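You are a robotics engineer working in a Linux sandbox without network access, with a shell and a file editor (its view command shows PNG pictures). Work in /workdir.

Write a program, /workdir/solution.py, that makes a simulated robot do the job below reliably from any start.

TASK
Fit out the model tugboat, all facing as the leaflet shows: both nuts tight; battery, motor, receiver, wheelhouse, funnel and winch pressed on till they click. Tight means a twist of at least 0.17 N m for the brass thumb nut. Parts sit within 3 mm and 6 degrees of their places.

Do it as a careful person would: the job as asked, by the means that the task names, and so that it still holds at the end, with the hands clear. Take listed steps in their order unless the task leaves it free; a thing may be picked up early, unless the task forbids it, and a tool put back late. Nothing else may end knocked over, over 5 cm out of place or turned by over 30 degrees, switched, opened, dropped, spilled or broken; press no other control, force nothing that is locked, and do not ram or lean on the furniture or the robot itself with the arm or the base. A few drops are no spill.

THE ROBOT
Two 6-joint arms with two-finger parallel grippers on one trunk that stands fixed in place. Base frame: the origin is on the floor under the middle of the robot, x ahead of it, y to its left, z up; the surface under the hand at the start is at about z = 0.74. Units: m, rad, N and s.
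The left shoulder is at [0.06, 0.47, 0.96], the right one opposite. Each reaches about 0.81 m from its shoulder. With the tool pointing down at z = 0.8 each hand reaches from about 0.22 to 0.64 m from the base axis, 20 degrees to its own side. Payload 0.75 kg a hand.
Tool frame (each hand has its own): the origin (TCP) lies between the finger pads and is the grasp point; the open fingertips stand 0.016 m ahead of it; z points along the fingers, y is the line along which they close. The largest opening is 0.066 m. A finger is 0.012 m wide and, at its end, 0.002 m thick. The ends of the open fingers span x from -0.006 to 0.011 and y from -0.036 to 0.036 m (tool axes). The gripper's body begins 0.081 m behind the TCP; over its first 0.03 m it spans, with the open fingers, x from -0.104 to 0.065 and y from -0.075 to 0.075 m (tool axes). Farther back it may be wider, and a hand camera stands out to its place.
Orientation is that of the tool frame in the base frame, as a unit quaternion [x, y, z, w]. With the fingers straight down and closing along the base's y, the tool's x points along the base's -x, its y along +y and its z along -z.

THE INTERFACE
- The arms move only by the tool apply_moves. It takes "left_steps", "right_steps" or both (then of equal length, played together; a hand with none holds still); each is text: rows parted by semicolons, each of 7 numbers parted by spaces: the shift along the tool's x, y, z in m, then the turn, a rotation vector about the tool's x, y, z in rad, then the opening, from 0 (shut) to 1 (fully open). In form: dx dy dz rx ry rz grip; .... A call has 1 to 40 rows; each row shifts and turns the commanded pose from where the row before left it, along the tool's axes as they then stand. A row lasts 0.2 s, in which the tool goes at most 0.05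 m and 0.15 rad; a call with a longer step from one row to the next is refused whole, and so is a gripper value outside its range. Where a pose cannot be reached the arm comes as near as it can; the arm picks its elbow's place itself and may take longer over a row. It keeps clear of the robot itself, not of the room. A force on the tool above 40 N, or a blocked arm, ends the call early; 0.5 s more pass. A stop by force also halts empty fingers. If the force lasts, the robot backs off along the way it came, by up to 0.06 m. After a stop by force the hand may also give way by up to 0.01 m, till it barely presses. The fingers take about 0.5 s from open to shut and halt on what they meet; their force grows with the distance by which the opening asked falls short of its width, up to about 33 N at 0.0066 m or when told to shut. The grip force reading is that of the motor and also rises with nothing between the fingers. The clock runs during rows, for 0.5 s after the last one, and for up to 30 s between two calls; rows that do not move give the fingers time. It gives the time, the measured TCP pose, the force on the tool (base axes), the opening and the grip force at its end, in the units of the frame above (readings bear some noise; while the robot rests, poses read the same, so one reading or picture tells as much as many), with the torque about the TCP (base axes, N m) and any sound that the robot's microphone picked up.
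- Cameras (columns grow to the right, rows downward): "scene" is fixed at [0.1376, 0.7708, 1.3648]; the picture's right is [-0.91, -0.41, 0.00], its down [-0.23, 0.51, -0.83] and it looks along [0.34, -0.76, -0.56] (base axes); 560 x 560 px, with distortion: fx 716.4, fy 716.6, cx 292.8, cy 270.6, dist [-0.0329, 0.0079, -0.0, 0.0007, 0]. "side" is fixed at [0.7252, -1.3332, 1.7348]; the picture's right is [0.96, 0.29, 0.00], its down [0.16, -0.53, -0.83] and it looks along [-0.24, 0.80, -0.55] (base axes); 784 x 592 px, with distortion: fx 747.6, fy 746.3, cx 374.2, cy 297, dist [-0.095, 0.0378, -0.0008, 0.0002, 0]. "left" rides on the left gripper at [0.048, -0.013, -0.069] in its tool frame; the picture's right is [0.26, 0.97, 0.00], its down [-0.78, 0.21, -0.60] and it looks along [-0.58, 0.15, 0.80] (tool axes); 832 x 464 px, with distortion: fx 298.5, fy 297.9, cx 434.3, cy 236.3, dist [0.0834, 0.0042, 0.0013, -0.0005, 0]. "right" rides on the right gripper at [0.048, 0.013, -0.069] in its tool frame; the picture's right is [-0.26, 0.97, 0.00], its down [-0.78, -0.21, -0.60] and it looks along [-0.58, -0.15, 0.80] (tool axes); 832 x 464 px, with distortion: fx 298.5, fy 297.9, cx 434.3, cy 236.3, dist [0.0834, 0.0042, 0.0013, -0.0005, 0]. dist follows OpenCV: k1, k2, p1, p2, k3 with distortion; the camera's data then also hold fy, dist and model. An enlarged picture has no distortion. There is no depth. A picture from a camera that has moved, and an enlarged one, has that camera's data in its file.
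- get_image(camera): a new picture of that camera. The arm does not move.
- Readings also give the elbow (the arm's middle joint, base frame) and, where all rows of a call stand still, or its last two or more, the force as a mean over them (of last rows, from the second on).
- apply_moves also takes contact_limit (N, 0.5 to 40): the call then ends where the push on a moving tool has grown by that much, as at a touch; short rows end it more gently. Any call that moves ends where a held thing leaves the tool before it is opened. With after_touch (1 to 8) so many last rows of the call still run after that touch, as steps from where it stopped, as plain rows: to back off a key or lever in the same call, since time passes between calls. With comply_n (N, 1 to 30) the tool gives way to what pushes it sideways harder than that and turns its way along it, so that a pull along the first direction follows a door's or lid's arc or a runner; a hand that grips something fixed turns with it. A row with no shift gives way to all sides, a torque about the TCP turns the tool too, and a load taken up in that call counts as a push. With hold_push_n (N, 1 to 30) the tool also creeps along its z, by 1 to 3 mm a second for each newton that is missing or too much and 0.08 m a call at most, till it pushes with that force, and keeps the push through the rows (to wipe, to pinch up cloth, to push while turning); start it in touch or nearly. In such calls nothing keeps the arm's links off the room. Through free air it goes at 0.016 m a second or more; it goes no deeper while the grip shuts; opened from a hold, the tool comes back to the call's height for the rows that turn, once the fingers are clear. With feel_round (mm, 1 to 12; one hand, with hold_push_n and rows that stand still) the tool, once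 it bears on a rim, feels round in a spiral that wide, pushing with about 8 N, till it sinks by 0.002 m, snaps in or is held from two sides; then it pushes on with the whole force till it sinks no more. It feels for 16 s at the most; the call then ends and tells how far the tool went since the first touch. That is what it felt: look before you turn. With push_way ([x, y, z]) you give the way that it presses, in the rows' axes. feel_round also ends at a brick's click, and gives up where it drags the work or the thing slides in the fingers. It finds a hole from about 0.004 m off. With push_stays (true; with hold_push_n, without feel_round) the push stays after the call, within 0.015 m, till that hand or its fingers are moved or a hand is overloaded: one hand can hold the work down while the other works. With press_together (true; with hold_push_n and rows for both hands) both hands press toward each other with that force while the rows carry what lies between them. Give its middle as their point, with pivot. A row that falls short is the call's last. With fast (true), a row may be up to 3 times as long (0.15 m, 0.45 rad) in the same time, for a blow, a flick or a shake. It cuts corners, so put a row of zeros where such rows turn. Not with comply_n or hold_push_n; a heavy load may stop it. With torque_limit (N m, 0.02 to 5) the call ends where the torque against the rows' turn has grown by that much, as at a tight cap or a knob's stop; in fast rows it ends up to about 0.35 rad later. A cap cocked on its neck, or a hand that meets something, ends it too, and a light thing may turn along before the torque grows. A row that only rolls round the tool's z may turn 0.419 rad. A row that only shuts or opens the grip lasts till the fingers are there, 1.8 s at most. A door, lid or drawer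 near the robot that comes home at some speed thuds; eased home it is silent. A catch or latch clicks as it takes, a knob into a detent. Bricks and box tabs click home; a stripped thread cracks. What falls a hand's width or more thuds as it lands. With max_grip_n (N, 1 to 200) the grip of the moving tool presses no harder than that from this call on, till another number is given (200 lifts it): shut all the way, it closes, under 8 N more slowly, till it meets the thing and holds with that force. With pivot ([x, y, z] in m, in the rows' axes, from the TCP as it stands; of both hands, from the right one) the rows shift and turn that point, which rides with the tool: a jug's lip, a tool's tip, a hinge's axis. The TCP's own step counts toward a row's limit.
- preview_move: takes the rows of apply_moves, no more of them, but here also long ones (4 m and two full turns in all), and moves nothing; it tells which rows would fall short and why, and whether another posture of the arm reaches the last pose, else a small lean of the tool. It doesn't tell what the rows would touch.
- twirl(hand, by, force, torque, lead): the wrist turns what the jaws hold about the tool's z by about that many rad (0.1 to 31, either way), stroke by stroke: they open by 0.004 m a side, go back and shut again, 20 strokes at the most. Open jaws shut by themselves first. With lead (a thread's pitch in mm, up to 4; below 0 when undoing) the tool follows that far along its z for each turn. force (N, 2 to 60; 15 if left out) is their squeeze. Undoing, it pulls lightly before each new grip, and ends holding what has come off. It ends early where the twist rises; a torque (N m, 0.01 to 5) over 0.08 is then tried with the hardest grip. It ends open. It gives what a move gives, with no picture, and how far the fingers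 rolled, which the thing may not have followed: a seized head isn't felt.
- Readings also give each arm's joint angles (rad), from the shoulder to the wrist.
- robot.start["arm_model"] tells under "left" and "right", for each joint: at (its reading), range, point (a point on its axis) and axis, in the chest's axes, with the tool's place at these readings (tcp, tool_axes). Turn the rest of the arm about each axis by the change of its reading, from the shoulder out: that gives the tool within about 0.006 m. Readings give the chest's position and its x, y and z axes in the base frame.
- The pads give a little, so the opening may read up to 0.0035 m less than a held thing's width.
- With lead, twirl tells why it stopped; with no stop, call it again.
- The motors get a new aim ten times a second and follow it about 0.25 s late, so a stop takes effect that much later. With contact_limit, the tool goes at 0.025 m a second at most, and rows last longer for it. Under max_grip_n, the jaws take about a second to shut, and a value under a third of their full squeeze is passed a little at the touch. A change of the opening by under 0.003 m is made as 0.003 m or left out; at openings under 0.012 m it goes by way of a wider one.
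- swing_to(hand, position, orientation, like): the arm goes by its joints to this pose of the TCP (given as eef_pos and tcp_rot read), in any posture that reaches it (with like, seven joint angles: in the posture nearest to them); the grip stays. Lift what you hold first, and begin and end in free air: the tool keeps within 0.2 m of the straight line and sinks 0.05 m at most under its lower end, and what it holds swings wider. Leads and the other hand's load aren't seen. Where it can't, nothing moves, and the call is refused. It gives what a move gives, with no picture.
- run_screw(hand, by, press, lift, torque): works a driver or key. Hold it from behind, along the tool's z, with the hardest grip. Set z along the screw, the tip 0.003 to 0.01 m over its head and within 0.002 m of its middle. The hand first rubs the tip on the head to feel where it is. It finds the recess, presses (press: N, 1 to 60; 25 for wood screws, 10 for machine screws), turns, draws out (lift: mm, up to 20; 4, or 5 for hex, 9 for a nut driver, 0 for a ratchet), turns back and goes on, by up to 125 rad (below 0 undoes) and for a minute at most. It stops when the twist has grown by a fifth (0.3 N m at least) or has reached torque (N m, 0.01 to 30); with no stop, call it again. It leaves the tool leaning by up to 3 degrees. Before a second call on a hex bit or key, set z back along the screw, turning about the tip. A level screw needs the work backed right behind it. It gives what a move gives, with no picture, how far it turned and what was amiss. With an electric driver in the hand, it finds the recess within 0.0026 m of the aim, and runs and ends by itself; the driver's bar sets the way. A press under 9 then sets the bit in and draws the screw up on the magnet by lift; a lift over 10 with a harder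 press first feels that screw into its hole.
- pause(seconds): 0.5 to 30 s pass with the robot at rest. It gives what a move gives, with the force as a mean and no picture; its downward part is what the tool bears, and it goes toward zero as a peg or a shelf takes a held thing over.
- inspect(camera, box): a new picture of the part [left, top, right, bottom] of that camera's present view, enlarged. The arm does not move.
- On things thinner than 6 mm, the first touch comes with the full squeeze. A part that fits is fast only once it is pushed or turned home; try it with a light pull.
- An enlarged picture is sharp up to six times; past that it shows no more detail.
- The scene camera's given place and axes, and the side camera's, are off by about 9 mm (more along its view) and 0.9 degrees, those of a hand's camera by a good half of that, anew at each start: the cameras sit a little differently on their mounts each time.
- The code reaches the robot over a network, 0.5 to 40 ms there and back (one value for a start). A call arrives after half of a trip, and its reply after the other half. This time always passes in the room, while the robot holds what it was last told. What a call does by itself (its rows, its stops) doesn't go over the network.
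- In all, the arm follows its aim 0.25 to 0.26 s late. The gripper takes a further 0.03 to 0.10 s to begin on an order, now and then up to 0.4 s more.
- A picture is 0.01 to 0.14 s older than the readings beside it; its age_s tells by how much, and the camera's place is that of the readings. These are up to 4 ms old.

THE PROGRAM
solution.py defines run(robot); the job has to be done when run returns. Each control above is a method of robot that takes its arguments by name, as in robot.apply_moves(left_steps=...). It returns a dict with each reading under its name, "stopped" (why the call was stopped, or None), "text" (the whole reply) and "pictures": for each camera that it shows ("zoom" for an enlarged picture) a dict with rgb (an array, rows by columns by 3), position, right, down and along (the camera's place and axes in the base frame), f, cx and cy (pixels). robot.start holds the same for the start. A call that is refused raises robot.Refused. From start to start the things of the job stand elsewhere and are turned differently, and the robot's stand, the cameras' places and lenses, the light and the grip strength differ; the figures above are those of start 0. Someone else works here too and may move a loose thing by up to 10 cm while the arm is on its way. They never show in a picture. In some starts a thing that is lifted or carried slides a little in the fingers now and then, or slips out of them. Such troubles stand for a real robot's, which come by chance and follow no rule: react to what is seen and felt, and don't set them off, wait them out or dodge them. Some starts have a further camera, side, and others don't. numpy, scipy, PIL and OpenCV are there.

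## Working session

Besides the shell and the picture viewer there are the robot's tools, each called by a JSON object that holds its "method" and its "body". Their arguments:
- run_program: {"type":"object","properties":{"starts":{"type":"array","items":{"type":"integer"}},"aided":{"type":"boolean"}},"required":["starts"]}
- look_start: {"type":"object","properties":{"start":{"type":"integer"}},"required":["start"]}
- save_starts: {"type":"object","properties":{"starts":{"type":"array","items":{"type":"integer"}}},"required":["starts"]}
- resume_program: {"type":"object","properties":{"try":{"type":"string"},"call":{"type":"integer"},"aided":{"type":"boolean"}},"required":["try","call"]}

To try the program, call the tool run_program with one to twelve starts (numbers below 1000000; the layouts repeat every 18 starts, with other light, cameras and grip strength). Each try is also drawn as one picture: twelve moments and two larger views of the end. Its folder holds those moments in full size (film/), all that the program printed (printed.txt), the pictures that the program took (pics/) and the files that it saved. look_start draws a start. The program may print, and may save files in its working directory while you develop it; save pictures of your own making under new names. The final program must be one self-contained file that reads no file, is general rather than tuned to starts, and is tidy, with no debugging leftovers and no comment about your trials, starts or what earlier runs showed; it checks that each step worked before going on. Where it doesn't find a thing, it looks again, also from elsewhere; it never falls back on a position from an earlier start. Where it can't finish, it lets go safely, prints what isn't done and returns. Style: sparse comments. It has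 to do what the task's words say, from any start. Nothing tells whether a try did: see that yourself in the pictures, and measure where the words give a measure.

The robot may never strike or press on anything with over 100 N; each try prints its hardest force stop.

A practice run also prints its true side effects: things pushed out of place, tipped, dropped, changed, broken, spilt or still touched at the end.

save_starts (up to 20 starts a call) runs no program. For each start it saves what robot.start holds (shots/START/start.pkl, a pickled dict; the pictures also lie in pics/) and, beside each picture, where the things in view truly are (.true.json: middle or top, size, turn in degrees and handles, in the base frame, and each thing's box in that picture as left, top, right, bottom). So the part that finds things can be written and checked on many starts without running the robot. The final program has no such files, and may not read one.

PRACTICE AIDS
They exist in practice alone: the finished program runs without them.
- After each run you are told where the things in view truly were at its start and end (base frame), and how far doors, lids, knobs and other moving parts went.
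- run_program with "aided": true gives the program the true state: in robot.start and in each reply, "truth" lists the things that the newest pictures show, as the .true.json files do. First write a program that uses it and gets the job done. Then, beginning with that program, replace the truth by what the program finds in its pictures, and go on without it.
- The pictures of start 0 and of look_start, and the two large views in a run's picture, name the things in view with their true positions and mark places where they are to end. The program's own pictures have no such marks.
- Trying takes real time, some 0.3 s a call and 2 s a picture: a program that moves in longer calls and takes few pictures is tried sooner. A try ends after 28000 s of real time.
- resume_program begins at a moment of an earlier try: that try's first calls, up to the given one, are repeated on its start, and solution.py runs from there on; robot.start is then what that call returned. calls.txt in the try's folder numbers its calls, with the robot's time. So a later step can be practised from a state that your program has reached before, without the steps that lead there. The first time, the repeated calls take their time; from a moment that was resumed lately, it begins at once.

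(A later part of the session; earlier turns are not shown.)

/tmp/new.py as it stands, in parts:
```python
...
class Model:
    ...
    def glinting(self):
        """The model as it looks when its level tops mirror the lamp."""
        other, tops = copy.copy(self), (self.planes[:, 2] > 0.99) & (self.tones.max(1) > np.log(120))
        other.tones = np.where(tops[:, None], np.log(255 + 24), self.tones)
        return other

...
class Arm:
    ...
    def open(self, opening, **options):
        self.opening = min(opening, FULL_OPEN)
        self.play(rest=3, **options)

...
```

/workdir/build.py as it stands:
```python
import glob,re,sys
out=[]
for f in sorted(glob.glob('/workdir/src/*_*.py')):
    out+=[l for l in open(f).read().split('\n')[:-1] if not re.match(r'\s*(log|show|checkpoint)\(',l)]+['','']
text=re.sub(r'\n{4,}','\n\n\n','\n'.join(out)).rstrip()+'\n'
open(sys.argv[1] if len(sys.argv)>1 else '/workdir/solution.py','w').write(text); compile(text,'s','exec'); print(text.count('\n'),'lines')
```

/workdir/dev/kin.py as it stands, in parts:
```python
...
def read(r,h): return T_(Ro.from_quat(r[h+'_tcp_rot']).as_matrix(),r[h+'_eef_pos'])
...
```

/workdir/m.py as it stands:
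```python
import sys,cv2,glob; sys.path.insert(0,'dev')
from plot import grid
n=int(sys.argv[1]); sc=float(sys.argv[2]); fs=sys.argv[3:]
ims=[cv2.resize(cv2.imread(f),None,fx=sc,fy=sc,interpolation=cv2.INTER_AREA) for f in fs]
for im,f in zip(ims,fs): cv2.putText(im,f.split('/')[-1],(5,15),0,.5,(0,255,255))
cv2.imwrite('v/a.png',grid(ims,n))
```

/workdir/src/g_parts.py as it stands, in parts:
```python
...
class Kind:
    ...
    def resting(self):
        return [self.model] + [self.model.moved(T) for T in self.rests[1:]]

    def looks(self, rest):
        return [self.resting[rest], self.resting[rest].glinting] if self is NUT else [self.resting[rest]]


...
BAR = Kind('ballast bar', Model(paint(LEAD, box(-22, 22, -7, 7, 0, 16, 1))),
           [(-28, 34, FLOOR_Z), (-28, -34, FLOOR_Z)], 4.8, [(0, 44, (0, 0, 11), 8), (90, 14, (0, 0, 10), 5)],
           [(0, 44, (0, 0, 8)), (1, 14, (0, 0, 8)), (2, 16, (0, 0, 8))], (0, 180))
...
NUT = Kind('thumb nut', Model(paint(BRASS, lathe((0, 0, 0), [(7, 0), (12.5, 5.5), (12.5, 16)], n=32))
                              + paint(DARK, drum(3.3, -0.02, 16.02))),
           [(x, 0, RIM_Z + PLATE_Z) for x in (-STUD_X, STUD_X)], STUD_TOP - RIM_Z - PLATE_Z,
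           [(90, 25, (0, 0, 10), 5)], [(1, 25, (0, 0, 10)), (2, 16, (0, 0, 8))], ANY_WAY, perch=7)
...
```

```bash
cd /workdir; grep -n "give" src/*.py | head -30; python3 - <<'E'
p='src/g_parts.py'
s=open(p).read()
old="        return [self.resting[rest], self.resting[rest].glinting] if self is NUT else [self.resting[rest]]\n"
new="        \"\"\"Bare metal may show plain or glinting.\"\"\"\n        return [self.resting[rest], self.resting[rest].glinting] if self in (NUT, BAR) else [self.resting[rest]]\n"
assert old in s
open(p,'w').write(s.replace(old,new))
E
grep -n -A8 "def glinting" src/*.py; cat dev/t20.py | head -20; cd dev; ls ../v/rg; (time (echo 95 99 96 101 124 132 106 97 | xargs -P2 -n1 python3 rg.py)) 2>&1 | tail -30
```

```text
src/a_math.py:71:    """Carries a small motion given in T's axes over to the axes that T is given in."""
src/b_model.py:51:    """Coloured convex solids and closed lines on them, given in mm. Blanks have no edges of their own."""
src/b_model.py:149:        self.given = pose(Rotation.from_matrix(axes).as_matrix(), picture['position'])
src/d_chain.py:79:    def allows(self, T, give=0.0):
src/d_chain.py:80:        q, margins = self.angles(T), self.MARGINS * (1 - give / 3)
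src/d_chain.py:82:        return (self.slack(T) >= -3 * MM * give) & inside.all(-1)
src/h_arm.py:49:        self.calibration = Calibration(self.chain, inv(self.read) @ View(robot.start['pictures'][side]).given)
src/ia_recognise.py:225:    """The likeliest distinct ways for a part to lie at one of the spots, in one of the given rests:
src/j_plan.py:31:    seat, arm, missed, shunned, give, tries, steps = None, None, (), (), 0.0, 0, 0
src/j_plan.py:133:    def room(self, tools, opening, load=np.zeros((0, 3)), give=0.0):
src/j_plan.py:138:        free = np.minimum(self.table.room(P) + 0.015 * self.thing.give, np.maximum(x - PLATFORM_X, z - PLATFORM_Z))
src/j_plan.py:147:            sunk = apply(inv(raised(other.T, (1.5 - give / 2) * MM)), P.reshape(-1, 3)[near])
src/j_plan.py:166:    def judge(self, arm, choice, poses, give=0.0):
src/j_plan.py:168:        tools, give = poses[:, None] @ np.array([grasp.T for grasp in choice]), max(give, self.thing.give)
src/j_plan.py:177:            extra[~(arm.chain.allows(T, give) & arm.chain.allows(raised(T, 0.05), give))] = np.inf
src/j_plan.py:180:                free = self.room(T[left[k:k + 200]], opening - give * MM, give=give)
src/j_plan.py:185:    def judge_seat(self, arm, choice, seat, give=0.0):
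src/j_plan.py:188:        return self.judge(arm, choice, seat @ self.kind.turns, give) + (tilt / (0.1 if self.kind is NUT else 0.2)) ** 2
src/j_plan.py:287:        direct = self.judge_seat(arm, [actual], seat, give=1.5)[:, 0] + (np.inf if unfit else 0)
src/l_hands.py:62:        others, enough = self.others(thing), 0.62 - 0.04 * thing.give
src/l_hands.py:208:        thing.give, thing.missed = 0.0, ()
src/m_job.py:45:        if perched or easy and handle.done and not thing.give:
src/m_job.py:163:            if thing.steps > 36 or thing.give > 3 or sum(arm.knocks for arm in self.arms) > 4:
src/m_job.py:175:                    thing.give += 1.5
src/b_model.py:92:    def glinting(self):
src/b_model.py-93-        """The model as it looks when its level tops mirror the lamp."""
src/b_model.py-94-        other, tops = copy.copy(self), (self.planes[:, 2] > 0.99) & (self.tones.max(1) > np.log(120))
src/b_model.py-95-        other.tones = np.where(tops[:, None], np.log(255 + 24), self.tones)
src/b_model.py-96-        return other
src/b_model.py-97-
src/b_model.py-98-    def entry(self, eye, P, skin=0.0):
src/b_model.py-99-        """How far along the way from eye to each of P (1 at P) the model is met, and on which face."""
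src/b_model.py-100-        if len(P) > 9000:
from harness import *
from PIL import Image
def views_of(run):
    calls=[l.split() for l in open(f'{run}/calls.txt')]
    ns=[int(c[0]) for c in calls if c[-1] in('get_image','inspect')]
    fs=sorted((f for f in glob.glob(f'{run}/pics/*.png') if not os.path.basename(f).startswith('000')),key=lambda f:int(os.path.basename(f).split('_')[0]))
    return dict(zip(ns,fs))
def mkview(job,f,width=.04):
    d=json.load(open(f[:-3]+'json')); d['rgb']=np.array(Image.open(f).convert('RGB')); v=View(d)
    arm=job.arms['right' in f]; v.arm=arm; v.width=width; v.q=arm.chain.angles(v.given@inv(arm.calibration.nominal)); return v
if __name__=='__main__':
  lib.LOGF[0]=open('/dev/null','w'); rng=np.random.default_rng(0); R=[]
  for run in sorted(glob.glob('/workdir/runs/043_start*')):
    V=views_of(run)
    for f in sorted(glob.glob(run+'/done_*.pkl')):
        n=int(f.split('_')[-1][:-4]); job=load(f); k=max(c for c in V if c<=n)
        if 'zoom' in V[k]: continue
        v=mkview(job,V[k]); base=job.hull if job.deck.seat is None else job.deck
        T0=job.hull.T.copy(); g=job.locate(v,base,NUDGED); s=f'{run[-7:]} {n:4d} {base.kind.name} {g.support:.2f}/{g.lengthwise:.2f} |'; R.append((base is job.hull,0,g.support,g.lengthwise))
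        for d in (-.07,-.04,.04,.07):
0.pkl
1.pkl
10.pkl
106.pkl
107.pkl
11.pkl
12.pkl
13.pkl
132.pkl
14.pkl
15.pkl
16.pkl
17.pkl
176.pkl
176b.pkl
18.pkl
19.pkl
2.pkl
20.pkl
21.pkl
22.pkl
23.pkl
24.pkl
25.pkl
26.pkl
27.pkl
28.pkl
29.pkl
3.pkl
32.pkl
34.pkl
35.pkl
36.pkl
37.pkl
38.pkl
4.pkl
40.pkl
41.pkl
48.pkl
49.pkl
5.pkl
51.pkl
54.pkl
55.pkl
56.pkl
58.pkl
59.pkl
6.pkl
66.pkl
67.pkl
69.pkl
7.pkl
75.pkl
78.pkl
79.pkl
8.pkl
80.pkl
81.pkl
82.pkl
83.pkl
86.pkl
9.pkl
90.pkl
91.pkl
92.pkl
93.pkl
94.pkl
95.pkl
96.pkl
97.pkl
99.pkl
G106.pkl
G107.pkl
G15.pkl
G16.pkl
G17.pkl
G18.pkl
G19.pkl
G20.pkl
G21.pkl
G22.pkl
G23.pkl
G24.pkl
G25.pkl
G26.pkl
G27.pkl
G28.pkl
G29.pkl
G32.pkl
G34.pkl
G35.pkl
G36.pkl
G37.pkl
G38.pkl
G40.pkl
G41.pkl
G48.pkl
G49.pkl
G51.pkl
G54.pkl
G55.pkl
G56.pkl
G58.pkl
G59.pkl
G66.pkl
G67.pkl
G69.pkl
G75.pkl
G78.pkl
G79.pkl
G80.pkl
G81.pkl
G82.pkl
G83.pkl
G86.pkl
G90.pkl
G91.pkl
G92.pkl
G93.pkl
G94.pkl
G96.pkl
Q106.pkl
Q107.pkl
Q15.pkl
Q16.pkl
Q17.pkl
Q18.pkl
Q19.pkl
Q20.pkl
Q21.pkl
Q22.pkl
Q23.pkl
Q24.pkl
Q25.pkl
Q26.pkl
Q27.pkl
Q28.pkl
Q29.pkl
Q32.pkl
Q34.pkl
Q35.pkl
Q36.pkl
Q37.pkl
Q38.pkl
Q40.pkl
Q41.pkl
Q48.pkl
Q49.pkl
Q51.pkl
Q54.pkl
Q55.pkl
Q56.pkl
Q58.pkl
Q59.pkl
Q66.pkl
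Q67.pkl
Q69.pkl
Q75.pkl
Q78.pkl
Q79.pkl
Q80.pkl
Q81.pkl
Q82.pkl
Q83.pkl
Q86.pkl
Q90.pkl
Q91.pkl
Q92.pkl
Q93.pkl
Q94.pkl
Q96.pkl
99 L9 80s off 5 doubts 0 unseen 2 thu135 fun118 ser116 bat115 thu113 rec113 win101 bal101 bal97 whe87 mot87 bal66 rec56 bat53 bat50 bal47 bal46 bat45 rec40 rec35 
95 L5 84s off 4 doubts 0 unseen 0 thu132 rec125 win118 whe114 bat113 ser109 thu106 mot104 fun99 bal91 bal87 bat66 bat60 bat55 rec43 bal41 bal37 bal34 rec30 rec28 
96 L6 91s off 4 doubts 0 unseen 0 thu130 ser127 fun124 win123 thu118 rec113 bat111 bal99 bal98 whe98 mot88 bat62 bat59 bat57 rec53 bal52 bal44 rec43 rec43 bal41 
101 L11 106s off 0 doubts 0 unseen 1 thu131 thu125 bat114 rec114 ser110 fun109 win107 bal96 bal93 mot89 whe89 bat65 bal62 bat60 bat57 bal57 fun57 mot46 rec45 bal37 rec 
124 L16 91s off 4 doubts 1 unseen 3 thu130 fun123 win119 rec117 bat115 ser106 thu99 bal91 whe87 mot84 bal80 bat58 bat56 fun54 bat47 rec37 bal31 rec30 
132 L6 91s off 3 doubts 0 unseen 0 thu131 ser126 fun124 rec122 thu122 win120 bat111 bal100 bal98 whe93 mot88 bat62 bat62 bat57 rec54 win49 bal46 mot45 bal42 rec39 re 
106 L16 75s off 4 doubts 1 unseen 2 thu131 fun123 win122 thu114 bat107 ser104 rec100 whe100 bal96 bal92 mot71 bat58 rec54 bat47 bat45 mot45 win44 rec36 rec36 bal31 ba 
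97 L7 93s off 6 doubts 0 unseen 1 thu137 thu136 bat120 rec119 win113 fun113 whe112 ser104 mot98 bal98 bal86 bat62 bat59 bat58 rec50 bal50 whe47 bal47 bal47 thu42 re 

real	6m18.834s
user	11m19.947s
sys	0m4.971s
```

```bash
cd /workdir; python3 build.py; awk 'length>120' solution.py; python3 -c "import ast;ast.parse(open('solution.py').read())"; python3 -c "
import importlib.util as u
s=u.spec_from_file_location('s','solution.py');m=u.module_from_spec(s);s.loader.exec_module(m);print(m.run)"; grep -n "log(\|show(\|dump(" solution.py; diff sol_056.py solution.py; cp solution.py sol_061.py
```

```text
2482 lines
<function run at 0x7fd89ca5f4c0>
153:            tones.append(np.log(np.outer(0.72 + 0.28 * self.facets[-1][:, 2], colour) + 24))
184:        other, tops = copy.copy(self), (self.planes[:, 2] > 0.99) & (self.tones.max(1) > np.log(120))
185:        other.tones = np.where(tops[:, None], np.log(255 + 24), self.tones)
261:        return cv2.GaussianBlur(np.log(self.rgb.astype(np.float32) + 24), (0, 0), sigma)
285:    tone, normal = np.tile(np.log(np.add(TABLE_GREY, 24)), (len(X), 1)), np.zeros((len(X), 3))
1213:    ground = np.median(sample(tone, uv[shown]), 0) if shown.sum() > 20 else np.log(np.add(TABLE_GREY, 24))
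1320:        tone = model.tones[face] - np.log(np.add(TABLE_GREY, 24))
1427:    uv, index, grey = view.project(X), index.reshape(X.shape[:2]), np.log(np.add(TABLE_GREY, 24))
819c819,820
<         return [self.resting[rest], self.resting[rest].glinting] if self is NUT else [self.resting[rest]]
---
>         """Bare metal may show plain or glinting."""
>         return [self.resting[rest], self.resting[rest].glinting] if self in (NUT, BAR) else [self.resting[rest]]
1926c1927
<     def seek(self, thing, views, spots, count):
---
>     def seek(self, thing, views, spots, count, rejected=()):
1936c1937
<             doubts = sum(norm(spot - apply(T, kind.middle)) < 0.025 for spot in thing.missed)
---
>             doubts = sum(norm(spot - apply(T, kind.middle)) < 0.025 for spot in (*thing.missed, *rejected))
1998,1999c1999,2001
<     def find_part(self, thing, views, spot, radius):
<         others = self.others(thing)
---
>     def find_part(self, thing, views, spot, radius, rejected):
>         """The pose of a small part, if a close look bears it out. Places where it does not are added to rejected."""
>         others, enough = self.others(thing), 0.62 - 0.04 * thing.give
2008,2009c2010,2011
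<             score, T = self.seek(thing, views, spots, 14)
<             if score < 0.5:
---
>             score, T = self.seek(thing, views, spots, 14, rejected)
>             if score < enough - 0.12:
2015c2017
<             if score > 0.62:
---
>             if score > enough:
2017c2019
<             thing.missed += (spot,)
---
>             rejected.append(spot)
2031c2033
<         spot, views = laid(thing.T)[:3, 3], []
---
>         spot, views, rejected = laid(thing.T)[:3, 3], [], []
2039c2041,2044
<             T = self.find_part(thing, views, spot, radius) if thing.kind in SMALL else self.find_boat(thing, views)
---
>             if thing.kind in SMALL:
>                 T = self.find_part(thing, views, spot, radius, rejected)
>             else:
>                 T = self.find_boat(thing, views)
```

{"method": "run_program", "body": {"starts": [194,138,139,140,141,143,145,147]}}

```text
start 194: the program ran to its end; ended at 1541 s after 754 calls; force stops 0; side effects: none; picture: runs/062_start194/film.png
truly, at the start (base frame, m): open tugboat hull middle [0.518, 0.011, 0.788], turned -90.0 degrees; green tugboat deck middle [0.375, 0.003, 0.754], turned -91.0 degrees; blue rudder servo middle [0.531, -0.267, 0.754], turned 163.0 degrees; ballast bar middle [0.478, -0.22, 0.748], turned -170.0 degrees; ballast bar middle [0.699, -0.249, 0.748], turned -129.0 degrees; yellow battery pack middle [0.43, 0.254, 0.754], turned -150.0 degrees; drive motor middle [0.624, 0.199, 0.755], turned 150.0 degrees; red radio receiver middle [0.578, 0.269, 0.748], turned 24.0 degrees; brass thumb nut middle [0.335, -0.303, 0.748], turned -64.0 degrees; brass thumb nut middle [0.359, -0.219, 0.748], turned -67.0 degrees; white wheelhouse middle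 [0.312, 0.265, 0.762], turned 146.0 degrees; orange funnel middle [0.611, -0.171, 0.761], turned 27.0 degrees; towing winch middle [0.604, -0.313, 0.753], turned 124.0 degrees; capstan drum middle [0.493, -0.44, 0.778], turned -90.0 degrees
truly, at the end (base frame, m): open tugboat hull middle [0.362, 0.025, 0.788], turned -83.0 degrees; green tugboat deck middle [0.362, 0.025, 0.836], turned -83.0 degrees; blue rudder servo middle [0.395, -0.071, 0.792], turned -83.0 degrees; ballast bar middle [0.326, 0.044, 0.786], turned -83.0 degrees; ballast bar middle [0.393, 0.052, 0.786], turned -83.0 degrees; yellow battery pack middle [0.358, 0.057, 0.793], turned -83.0 degrees; drive motor middle [0.369, -0.023, 0.793], turned -83.0 degrees; red radio receiver middle [0.351, 0.11, 0.786], turned 97.0 degrees; brass thumb nut middle [0.379, -0.104, 0.834], turned -39.0 degrees; brass thumb nut middle [0.347, 0.144, 0.834], turned -171.0 degrees; white wheelhouse middle [0.356, 0.071, 0.866], turned -83.0 degrees; orange funnel middle [0.363, 0.018, 0.865], turned 55.0 degrees; towing winch middle [0.369, -0.028, 0.857], turned -83.0 degrees; brass crown nut middle [0.363, -0.63, 0.748], turned 90.0 degrees; capstan drum middle [0.493, -0.44, 0.778], turned -90.0 degrees; planked capstan base middle [0.503, -0.6, 0.798], turned -90.0 degrees
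The tugboat is fitted out.

start 138: the program ran to its end; ended at 1704 s after 806 calls; force stops 0; side effects: none; picture: runs/062_start138/film.png
truly, at the start (base frame, m): open tugboat hull middle [0.468, 0.062, 0.788], turned -92.0 degrees; green tugboat deck middle [0.287, 0.06, 0.754], turned -89.0 degrees; blue rudder servo middle [0.566, -0.092, 0.754], turned 7.0 degrees; ballast bar middle [0.463, -0.201, 0.748], turned 94.0 degrees; ballast bar middle [0.398, -0.157, 0.748], turned -149.0 degrees; yellow battery pack middle [0.319, 0.269, 0.754], turned 89.0 degrees; drive motor middle [0.571, 0.282, 0.755], turned -112.0 degrees; red radio receiver middle [0.449, 0.29, 0.748], turned -83.0 degrees; brass thumb nut middle [0.721, -0.175, 0.748], turned 77.0 degrees; brass thumb nut middle [0.254, -0.213, 0.748], turned -165.0 degrees; white wheelhouse middle [0.576, 0.179, 0.762], turned 9.0 degrees; orange funnel middle [0.575, -0.035, 0.761], turned 177.0 degrees; towing winch middle [0.409, -0.238, 0.753], turned 175.0 degrees; capstan drum middle [0.443, -0.39, 0.778], turned -90.0 degrees; tugboat leaflet middle [0.748, 0.111, 0.873], turned -92.0 degrees
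truly, at the end (base frame, m): open tugboat hull middle [0.376, 0.069, 0.788], turned -88.0 degrees; green tugboat deck middle [0.375, 0.07, 0.836], turned -88.0 degrees; blue rudder servo middle [0.4, -0.029, 0.792], turned -88.0 degrees; ballast bar middle [0.409, 0.094, 0.786], turned 92.0 degrees; ballast bar middle [0.341, 0.091, 0.786], turned -88.0 degrees; yellow battery pack middle [0.374, 0.102, 0.793], turned -88.0 degrees; drive motor middle [0.378, 0.021, 0.793], turned -88.0 degrees; red radio receiver middle [0.372, 0.156, 0.786], turned 92.0 degrees; brass thumb nut middle [0.37, 0.19, 0.834], turned -171.0 degrees; brass thumb nut middle [0.381, -0.06, 0.834], turned 37.0 degrees; white wheelhouse middle [0.373, 0.116, 0.866], turned -88.0 degrees; orange funnel middle [0.375, 0.063, 0.865], turned -136.0 degrees; towing winch middle [0.377, 0.017, 0.857], turned -88.0 degrees; brass crown nut middle [0.313, -0.58, 0.748], turned 90.0 degrees; capstan drum middle [0.443, -0.39, 0.778], turned -90.0 degrees; planked capstan base middle [0.453, -0.55, 0.798], turned -90.0 degrees
Trying again: the ballast bar slipped out of the fingers
Trying again: the thumb nut slipped out of the fingers
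The tugboat is fitted out.

start 139: the program ran to its end; ended at 1408 s after 686 calls; force stops 0; side effects: none; picture: runs/062_start139/film.png
truly, at the start (base frame, m): open tugboat hull middle [0.426, 0.137, 0.788], turned -90.0 degrees; green tugboat deck middle [0.28, 0.097, 0.754], turned -91.0 degrees; blue rudder servo middle [0.312, -0.185, 0.754], turned 143.0 degrees; ballast bar middle [0.317, -0.132, 0.748], turned 75.0 degrees; ballast bar middle [0.542, 0.139, 0.748], turned 132.0 degrees; yellow battery pack middle [0.533, 0.283, 0.754], turned 156.0 degrees; drive motor middle [0.404, 0.346, 0.755], turned -18.0 degrees; red radio receiver middle [0.54, 0.064, 0.748], turned 90.0 degrees; brass thumb nut middle [0.389, -0.102, 0.748], turned 37.0 degrees; brass thumb nut middle [0.564, 0.013, 0.748], turned -115.0 degrees; white wheelhouse middle [0.307, 0.342, 0.762], turned 22.0 degrees; orange funnel middle [0.534, -0.161, 0.761], turned 120.0 degrees; towing winch middle [0.381, -0.268, 0.753], turned 133.0 degrees; capstan drum middle [0.393, -0.34, 0.778], turned -90.0 degrees; tugboat leaflet middle [0.71, 0.158, 0.873], turned -93.0 degrees
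truly, at the end (base frame, m): open tugboat hull middle [0.367, 0.147, 0.788], turned -84.0 degrees; green tugboat deck middle [0.367, 0.148, 0.836], turned -84.0 degrees; blue rudder servo middle [0.398, 0.051, 0.792], turned -84.0 degrees; ballast bar middle [0.331, 0.168, 0.786], turned 96.0 degrees; ballast bar middle [0.399, 0.174, 0.786], turned 96.0 degrees; yellow battery pack middle [0.364, 0.18, 0.793], turned -84.0 degrees; red radio receiver middle [0.358, 0.233, 0.786], turned -84.0 degrees; brass thumb nut middle [0.381, 0.019, 0.834], turned 57.0 degrees; brass thumb nut middle [0.355, 0.267, 0.834], turned 111.0 degrees; white wheelhouse middle [0.362, 0.194, 0.866], turned -84.0 degrees; orange funnel middle [0.368, 0.141, 0.865], turned 175.0 degrees; towing winch middle [0.373, 0.095, 0.857], turned 96.0 degrees; brass crown nut middle [0.263, -0.53, 0.748], turned 90.0 degrees; planked capstan base middle [0.403, -0.5, 0.798], turned -90.0 degrees; capstan drum middle [0.393, -0.34, 0.778], turned -90.0 degrees; capstan bar middle [0.298, -0.725, 0.757], turned -88.0 degrees
The tugboat is fitted out.

start 140: the program ran to its end; ended at 1602 s after 734 calls; force stops 0; side effects: none; picture: runs/062_start140/film.png
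truly, at the start (base frame, m): open tugboat hull middle [0.518, 0.011, 0.788], turned -90.0 degrees; green tugboat deck middle [0.375, 0.003, 0.754], turned -91.0 degrees; blue rudder servo middle [0.531, -0.267, 0.754], turned 163.0 degrees; ballast bar middle [0.478, -0.22, 0.748], turned -170.0 degrees; ballast bar middle [0.699, -0.249, 0.748], turned -129.0 degrees; yellow battery pack middle [0.43, 0.254, 0.754], turned -150.0 degrees; drive motor middle [0.624, 0.199, 0.755], turned 150.0 degrees; red radio receiver middle [0.578, 0.269, 0.748], turned 24.0 degrees; brass thumb nut middle [0.335, -0.303, 0.748], turned -64.0 degrees; brass thumb nut middle [0.359, -0.219, 0.748], turned -67.0 degrees; white wheelhouse middle [0.312, 0.265, 0.762], turned 146.0 degrees; orange funnel middle [0.611, -0.171, 0.761], turned 27.0 degrees; towing winch middle [0.604, -0.313, 0.753], turned 124.0 degrees; capstan drum middle [0.493, -0.44, 0.778], turned -90.0 degrees
truly, at the end (base frame, m): open tugboat hull middle [0.343, 0.009, 0.788], turned -82.0 degrees; green tugboat deck middle [0.343, 0.01, 0.836], turned -82.0 degrees; blue rudder servo middle [0.377, -0.086, 0.792], turned -82.0 degrees; ballast bar middle [0.307, 0.028, 0.786], turned -82.0 degrees; ballast bar middle [0.374, 0.037, 0.786], turned -82.0 degrees; yellow battery pack middle [0.339, 0.042, 0.793], turned -82.0 degrees; drive motor middle [0.35, -0.038, 0.793], turned -82.0 degrees; red radio receiver middle [0.331, 0.095, 0.786], turned 98.0 degrees; brass thumb nut middle [0.361, -0.119, 0.834], turned -38.0 degrees; brass thumb nut middle [0.327, 0.129, 0.834], turned -65.0 degrees; white wheelhouse middle [0.336, 0.056, 0.866], turned -82.0 degrees; orange funnel middle [0.344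, 0.002, 0.865], turned 97.0 degrees; towing winch middle [0.35, -0.043, 0.857], turned -82.0 degrees; brass crown nut middle [0.363, -0.63, 0.748], turned 90.0 degrees; capstan drum middle [0.493, -0.44, 0.778], turned -90.0 degrees; planked capstan base middle [0.503, -0.6, 0.798], turned -90.0 degrees
Trying again: the fingers missed the ballast bar
Trying again: the fingers missed the battery
Trying again: the thumb nut slipped out of the fingers
Trying again: the wheelhouse is not where it was
The tugboat is fitted out.

start 141: the program ran to its end; ended at 1342 s after 685 calls; force stops 0; side effects: none; picture: runs/062_start141/film.png
truly, at the start (base frame, m): open tugboat hull middle [0.469, 0.096, 0.788], turned -92.0 degrees; green tugboat deck middle [0.304, 0.028, 0.754], turned 96.0 degrees; blue rudder servo middle [0.582, 0.137, 0.754], turned -80.0 degrees; ballast bar middle [0.495, -0.109, 0.748], turned -46.0 degrees; ballast bar middle [0.607, -0.077, 0.748], turned -45.0 degrees; yellow battery pack middle [0.356, 0.317, 0.754], turned -55.0 degrees; drive motor middle [0.455, 0.321, 0.755], turned -121.0 degrees; red radio receiver middle [0.258, 0.261, 0.748], turned -153.0 degrees; brass thumb nut middle [0.374, -0.267, 0.748], turned 69.0 degrees; brass thumb nut middle [0.442, -0.268, 0.748], turned -133.0 degrees; white wheelhouse middle [0.594, 0.209, 0.762], turned -61.0 degrees; orange funnel middle [0.558, -0.284, 0.761], turned -160.0 degrees; towing winch middle [0.346, -0.187, 0.753], turned -36.0 degrees; capstan drum middle [0.443, -0.39, 0.778], turned -90.0 degrees
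truly, at the end (base frame, m): open tugboat hull middle [0.383, 0.105, 0.788], turned -88.0 degrees; green tugboat deck middle [0.383, 0.105, 0.836], turned -87.0 degrees; blue rudder servo middle [0.407, 0.006, 0.792], turned -88.0 degrees; ballast bar middle [0.349, 0.127, 0.786], turned -88.0 degrees; ballast bar middle [0.416, 0.13, 0.786], turned 92.0 degrees; yellow battery pack middle [0.382, 0.137, 0.793], turned -88.0 degrees; drive motor middle [0.385, 0.057, 0.793], turned -88.0 degrees; red radio receiver middle [0.38, 0.191, 0.786], turned 92.0 degrees; brass thumb nut middle [0.378, 0.225, 0.834], turned -162.0 degrees; brass thumb nut middle [0.389, -0.024, 0.834], turned -157.0 degrees; white wheelhouse middle [0.381, 0.152, 0.866], turned -87.0 degrees; orange funnel middle [0.384, 0.098, 0.865], turned 122.0 degrees; towing winch middle [0.386, 0.052, 0.857], turned -87.0 degrees; brass crown nut middle [0.313, -0.58, 0.748], turned 90.0 degrees; capstan drum middle [0.443, -0.39, 0.778], turned -90.0 degrees; planked capstan base middle [0.453, -0.55, 0.798], turned -90.0 degrees
The tugboat is fitted out.

start 143: the program ran to its end; ended at 1532 s after 748 calls; force stops 0; side effects: none; picture: runs/062_start143/film.png
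truly, at the start (base frame, m): open tugboat hull middle [0.461, 0.141, 0.788], turned -86.0 degrees; green tugboat deck middle [0.3, 0.094, 0.754], turned -85.0 degrees; blue rudder servo middle [0.363, -0.226, 0.754], turned 63.0 degrees; ballast bar middle [0.586, -0.179, 0.748], turned -128.0 degrees; ballast bar middle [0.607, 0.091, 0.748], turned 148.0 degrees; yellow battery pack middle [0.587, 0.368, 0.754], turned -84.0 degrees; drive motor middle [0.613, 0.17, 0.755], turned -121.0 degrees; red radio receiver middle [0.309, 0.293, 0.748], turned -81.0 degrees; brass thumb nut middle [0.478, -0.065, 0.748], turned 47.0 degrees; brass thumb nut middle [0.464, -0.119, 0.748], turned -35.0 degrees; white wheelhouse middle [0.4, 0.357, 0.762], turned -160.0 degrees; orange funnel middle [0.318, -0.104, 0.761], turned -176.0 degrees; towing winch middle [0.552, -0.115, 0.753], turned -138.0 degrees; capstan drum middle [0.443, -0.34, 0.778], turned -90.0 degrees; planked capstan base middle [0.453, -0.5, 0.798], turned -90.0 degrees; brass crown nut middle [0.313, -0.53, 0.748], turned 90.0 degrees
truly, at the end (base frame, m): open tugboat hull middle [0.37, 0.147, 0.788], turned -81.0 degrees; green tugboat deck middle [0.369, 0.147, 0.836], turned -81.0 degrees; ballast bar middle [0.333, 0.165, 0.786], turned -81.0 degrees; ballast bar middle [0.4, 0.176, 0.786], turned 99.0 degrees; yellow battery pack middle [0.365, 0.179, 0.793], turned -81.0 degrees; drive motor middle [0.377, 0.1, 0.793], turned -81.0 degrees; red radio receiver middle [0.357, 0.233, 0.786], turned -81.0 degrees; brass thumb nut middle [0.351, 0.266, 0.834], turned 79.0 degrees; brass thumb nut middle [0.39, 0.019, 0.834], turned -42.0 degrees; white wheelhouse middle [0.362, 0.193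, 0.866], turned -81.0 degrees; orange funnel middle [0.371, 0.14, 0.865], turned -178.0 degrees; towing winch middle [0.378, 0.095, 0.857], turned -81.0 degrees; brass crown nut middle [0.313, -0.53, 0.748], turned 90.0 degrees; planked capstan base middle [0.453, -0.5, 0.798], turned -90.0 degrees; capstan drum middle [0.443, -0.34, 0.778], turned -90.0 degrees; capstan bar middle [0.348, -0.725, 0.757], turned -88.0 degrees
The tugboat is fitted out.

start 145: the program ran to its end; ended at 1896 s after 905 calls; force stops 0; side effects: none; picture: runs/062_start145/film.png
truly, at the start (base frame, m): open tugboat hull middle [0.462, 0.078, 0.788], turned -91.0 degrees; green tugboat deck middle [0.281, 0.068, 0.754], turned -91.0 degrees; blue rudder servo middle [0.715, -0.284, 0.754], turned -17.0 degrees; ballast bar middle [0.569, 0.021, 0.748], turned 86.0 degrees; ballast bar middle [0.585, -0.12, 0.748], turned -122.0 degrees; yellow battery pack middle [0.33, 0.319, 0.754], turned 71.0 degrees; drive motor middle [0.439, 0.293, 0.755], turned -103.0 degrees; red radio receiver middle [0.611, 0.111, 0.748], turned 9.0 degrees; brass thumb nut middle [0.627, -0.216, 0.748], turned -80.0 degrees; brass thumb nut middle [0.362, -0.268, 0.748], turned -23.0 degrees; white wheelhouse middle [0.572, 0.319, 0.762], turned 18.0 degrees; orange funnel middle [0.409, -0.175, 0.761], turned -108.0 degrees; towing winch middle [0.54, -0.221, 0.753], turned 11.0 degrees; capstan drum middle [0.443, -0.39, 0.778], turned -90.0 degrees
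truly, at the end (base frame, m): open tugboat hull middle [0.38, 0.079, 0.788], turned -88.0 degrees; green tugboat deck middle [0.38, 0.078, 0.836], turned -89.0 degrees; blue rudder servo middle [0.403, -0.02, 0.792], turned -88.0 degrees; ballast bar middle [0.346, 0.101, 0.786], turned 92.0 degrees; ballast bar middle [0.413, 0.103, 0.786], turned -89.0 degrees; yellow battery pack middle [0.379, 0.111, 0.793], turned -89.0 degrees; drive motor middle [0.381, 0.031, 0.793], turned -89.0 degrees; red radio receiver middle [0.378, 0.165, 0.786], turned 92.0 degrees; brass thumb nut middle [0.377, 0.199, 0.834], turned 83.0 degrees; brass thumb nut middle [0.383, -0.051, 0.834], turned -3.0 degrees; white wheelhouse middle [0.378, 0.125, 0.866], turned -89.0 degrees; orange funnel middle [0.38, 0.071, 0.865], turned -89.0 degrees; towing winch middle [0.381, 0.025, 0.857], turned 91.0 degrees; brass crown nut middle [0.313, -0.58, 0.748], turned 90.0 degrees; capstan drum middle [0.443, -0.39, 0.778], turned -90.0 degrees; planked capstan base middle [0.453, -0.55, 0.798], turned -90.0 degrees
Trying again: the ballast bar is not where it was
Trying again: the motor slipped out of the fingers
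The tugboat is fitted out.

start 147: the program ran to its end; ended at 1466 s after 696 calls; force stops 0; side effects: none; picture: runs/062_start147/film.png
truly, at the start (base frame, m): open tugboat hull middle [0.468, 0.162, 0.788], turned -90.0 degrees; green tugboat deck middle [0.299, 0.109, 0.754], turned 85.0 degrees; blue rudder servo middle [0.638, 0.065, 0.754], turned -110.0 degrees; ballast bar middle [0.412, -0.047, 0.748], turned -86.0 degrees; ballast bar middle [0.632, -0.06, 0.748], turned 33.0 degrees; yellow battery pack middle [0.531, 0.363, 0.754], turned 7.0 degrees; drive motor middle [0.569, 0.27, 0.755], turned -96.0 degrees; red radio receiver middle [0.593, 0.02, 0.748], turned -72.0 degrees; brass thumb nut middle [0.527, -0.199, 0.748], turned -48.0 degrees; brass thumb nut middle [0.322, -0.16, 0.748], turned 84.0 degrees; white wheelhouse middle [0.319, 0.332, 0.762], turned -64.0 degrees; orange funnel middle [0.501, -0.112, 0.761], turned 6.0 degrees; towing winch middle [0.459, -0.038, 0.753], turned 62.0 degrees; capstan drum middle [0.443, -0.29, 0.778], turned -90.0 degrees; planked capstan base middle [0.453, -0.45, 0.798], turned -90.0 degrees; brass crown nut middle [0.313, -0.48, 0.748], turned 90.0 degrees
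truly, at the end (base frame, m): open tugboat hull middle [0.374, 0.167, 0.788], turned -86.0 degrees; green tugboat deck middle [0.374, 0.167, 0.836], turned -86.0 degrees; blue rudder servo middle [0.401, 0.069, 0.792], turned -87.0 degrees; ballast bar middle [0.339, 0.188, 0.786], turned -86.0 degrees; ballast bar middle [0.406, 0.193, 0.786], turned -86.0 degrees; yellow battery pack middle [0.372, 0.199, 0.793], turned -86.0 degrees; drive motor middle [0.377, 0.119, 0.793], turned -86.0 degrees; red radio receiver middle [0.369, 0.253, 0.786], turned 94.0 degrees; brass thumb nut middle [0.383, 0.038, 0.834], turned -6.0 degrees; brass thumb nut middle [0.366, 0.287, 0.834], turned 85.0 degrees; white wheelhouse middle [0.371, 0.214, 0.866], turned -86.0 degrees; orange funnel middle [0.375, 0.16, 0.865], turned 74.0 degrees; towing winch middle [0.378, 0.114, 0.857], turned 94.0 degrees; brass crown nut middle [0.313, -0.48, 0.748], turned 90.0 degrees; planked capstan base middle [0.453, -0.45, 0.798], turned -90.0 degrees; capstan bar middle [0.348, -0.675, 0.757], turned -88.0 degrees
The tugboat is fitted out.
```

```bash
cd /workdir; ls runs/062_start139 | head -20; cat runs/062_start140/printed.txt; ls runs/062_start139/pics | tr '\n' ' '; echo; ls runs/062_start143/pics | tr '\n' ' '; ls dev | tr '\n' ' '
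```

```text
calls.txt
film
film.png
pics
printed.txt
solution.py
Trying again: the fingers missed the ballast bar
Trying again: the fingers missed the battery
Trying again: the thumb nut slipped out of the fingers
Trying again: the wheelhouse is not where it was
The tugboat is fitted out.
000_left.json 000_left.png 000_right.json 000_right.png 000_scene.json 000_scene.png 000_side.json 000_side.png 006_left.json 006_left.png 009_left.json 009_left.png 011_left.json 011_left.png 014_left.json 014_left.png 017_left.json 017_left.png 019_left.json 019_left.png 022_left.json 022_left.png 024_left.json 024_left.png 027_left.json 027_left.png 029_left.json 029_left.png 033_right.json 033_right.png 036_right.json 036_right.png 038_right.json 038_right.png 041_right.json 041_right.png 044_right.json 044_right.png 046_right.json 046_right.png 049_right.json 049_right.png 051_right.json 051_right.png 054_right.json 054_right.png 056_right.json 056_right.png 061_left.json 061_left.png 070_left.json 070_left.png 081_left.json 081_left.png 085_left.json 085_left.png 101_left.json 101_left.png 105_left.json 105_left.png 124_left.json 124_left.png 126_left.json 126_left.png 128_left.json 128_left.png 138_left.json 138_left.png 145_right.json 145_right.png 152_right.json 152_right.png 168_left.json 168_left.png 176_left.json 176_left.png 178_left.json 178_left.png 180_left.json 180_left.png 191_left.json 191_left.png 195_left.json 195_left.png 203_left.json 203_left.png 205_left.json 205_left.png 207_left.json 207_left.png 223_left.json 223_left.png 230_left.json 230_left.png 232_left.json 232_left.png 234_left.json 234_left.png 251_left.json 251_left.png 270_right.json 270_right.png 277_right.json 277_right.png 294_left.json 294_left.png 301_left.json 301_left.png 303_left.json 303_left.png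 305_left.json 305_left.png 317_left.json 317_left.png 325_left.json 325_left.png 335_left.json 335_left.png 337_left.json 337_left.png 339_left.json 339_left.png 353_left.json 353_left.png 355_left.json 355_left.png 364_left.json 364_left.png 366_left.json 366_left.png 378_left.json 378_left.png 382_left.json 382_left.png 391_left.json 391_left.png 404_left.json 404_left.png 412_left.json 412_left.png 414_left.json 414_left.png 423_left.json 423_left.png 427_left.json 427_left.png 440_left.json 440_left.png 448_left.json 448_left.png 461_left.json 461_left.png 470_left.json 470_left.png 481_left.json 481_left.png 490_left.json 490_left.png 499_left.json 499_left.png 512_right.json 512_right.png 519_right.json 519_right.png 522_right.json 522_right.png 530_right.json 530_right.png 534_right.json 534_right.png 547_right.json 547_right.png 556_right.json 556_right.png 567_right.json 567_right.png 577_right.json 577_right.png 585_right.json 585_right.png 599_right.json 599_right.png 610_right.json 610_right.png 619_left.json 619_left.png 627_left.json 627_left.png 629_left.json 629_left.png 648_right.json 648_right.png 655_right.json 655_right.png 670_left.json 670_left.png 678_left.json 678_left.png 680_left.json 680_left.png 695_right.json 695_right.png 703_right.json 703_right.png 717_left.json 717_left.png 725_left.json 725_left.png 727_left.json 727_left.png 
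000_left.json 000_left.png 000_right.json 000_right.png 000_scene.json 000_scene.png 000_side.json 000_side.png 006_left.json 006_left.png 008_left.json 008_left.png 011_left.json 011_left.png 013_left.json 013_left.png 016_left.json 016_left.png 018_left.json 018_left.png 021_left.json 021_left.png 023_left.json 023_left.png 026_left.json 026_left.png 028_left.json 028_left.png 032_right.json 032_right.png 035_right.json 035_right.png 037_right.json 037_right.png 040_right.json 040_right.png 043_right.json 043_right.png 045_right.json 045_right.png 048_right.json 048_right.png 050_right.json 050_right.png 053_right.json 053_right.png 055_right.json 055_right.png 060_left.json 060_left.png 068_left.json 068_left.png 078_left.json 078_left.png 085_left.json 085_left.png 103_left.json 103_left.png 106_left.json 106_left.png 113_left.json 113_left.png 130_left.json 130_left.png 138_left.json 138_left.png 140_left.json 140_left.png 142_left.json 142_left.png 160_left.json 160_left.png 167_right.json 167_right.png 174_right.json 174_right.png 188_left.json 188_left.png 194_left.json 194_left.png 196_left.json 196_left.png 198_left.json 198_left.png 213_left.json 213_left.png 219_left.json 219_left.png 226_left.json 226_left.png 228_left.json 228_left.png 230_left.json 230_left.png 250_left.json 250_left.png 258_left.json 258_left.png 272_left.json 272_left.png 281_left.json 281_left.png 283_left.json 283_left.png 285_left.json 285_left.png 304_left.json 304_left.png 324_right.json 324_right.png 333_right.json 333_right.png 348_left.json 348_left.png 356_left.json 356_left.png 358_left.json 358_left.png 360_left.json 360_left.png 371_left.json 371_left.png 380_left.json 380_left.png 388_left.json 388_left.png 401_left.json 401_left.png 410_left.json 410_left.png 412_left.json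 412_left.png 414_left.json 414_left.png 426_left.json 426_left.png 428_left.json 428_left.png 437_left.json 437_left.png 439_left.json 439_left.png 450_left.json 450_left.png 456_right.json 456_right.png 463_right.json 463_right.png 477_left.json 477_left.png 485_left.json 485_left.png 487_left.json 487_left.png 496_left.json 496_left.png 499_left.json 499_left.png 513_left.json 513_left.png 524_left.json 524_left.png 537_left.json 537_left.png 545_left.json 545_left.png 558_left.json 558_left.png 566_left.json 566_left.png 577_left.json 577_left.png 586_right.json 586_right.png 593_right.json 593_right.png 595_right.json 595_right.png 604_right.json 604_right.png 609_right.json 609_right.png 622_right.json 622_right.png 630_right.json 630_right.png 643_right.json 643_right.png 650_right.json 650_right.png 660_right.json 660_right.png 669_right.json 669_right.png 681_right.json 681_right.png 700_left.json 700_left.png 707_left.json 707_left.png 709_left.json 709_left.png 723_left.json 723_left.png 731_left.json 731_left.png 733_left.json 733_left.png 751_right.json 751_right.png 760_right.json 760_right.png 774_left.json 774_left.png 782_left.json 782_left.png 784_left.json 784_left.png __pycache__ cap.py chaos.py d1.py d10.py d11.py d12.py d2.py d3.py d4.py d5.py d6.py d7.py d8.py d9.py deckfit.py drops.py e1.py ed.py exp.py f1.py f2.py f3.py f4.py fingerfit.py full.py harness.py hf2.py hullfit.py kfit.py kin.py lay.py lib.py partfit.py plot.py predeck.py r1.py r2.py r3.py r4.py ra.py rb.py rc.py rd.py rg.py rq.py rs.py rv.py s1.py sfm.py t1.py t10.py t2.py t20.py t21.py t22.py t23.py t24.py t25.py t3.py t4.py t5.py t6.py t7.py t8.py t9.py 
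```

View /workdir/runs/062_start140/film.png

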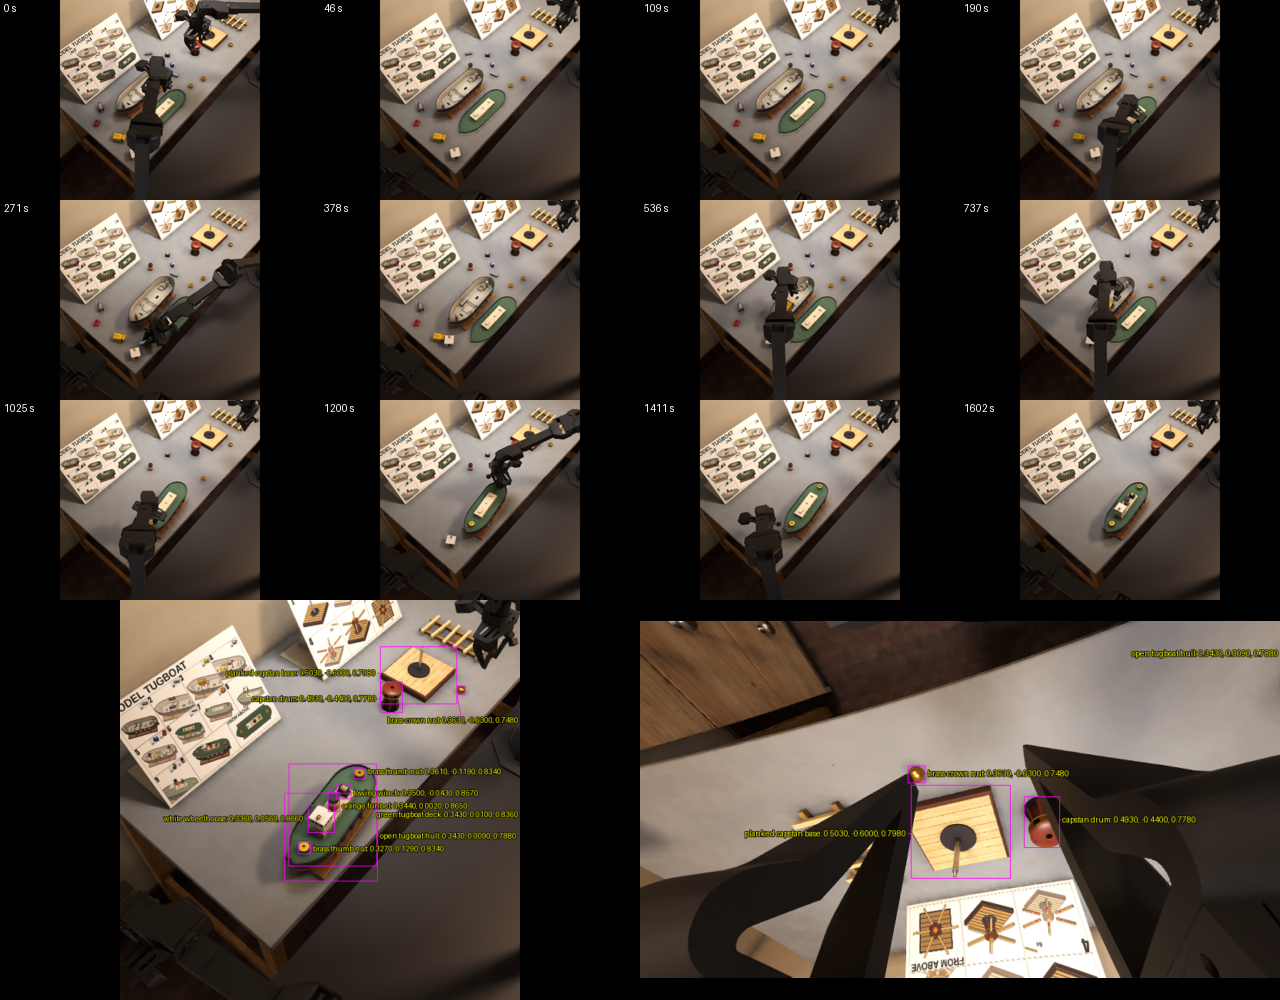

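```bash
cd /workdir; python3 m.py 3 0.6 runs/062_start139/pics/{382,391,423,427,440,448}_left.png runs/062_start143/pics/{437,439,450,496,499,513}_left.png
```

```text
(no output)
```

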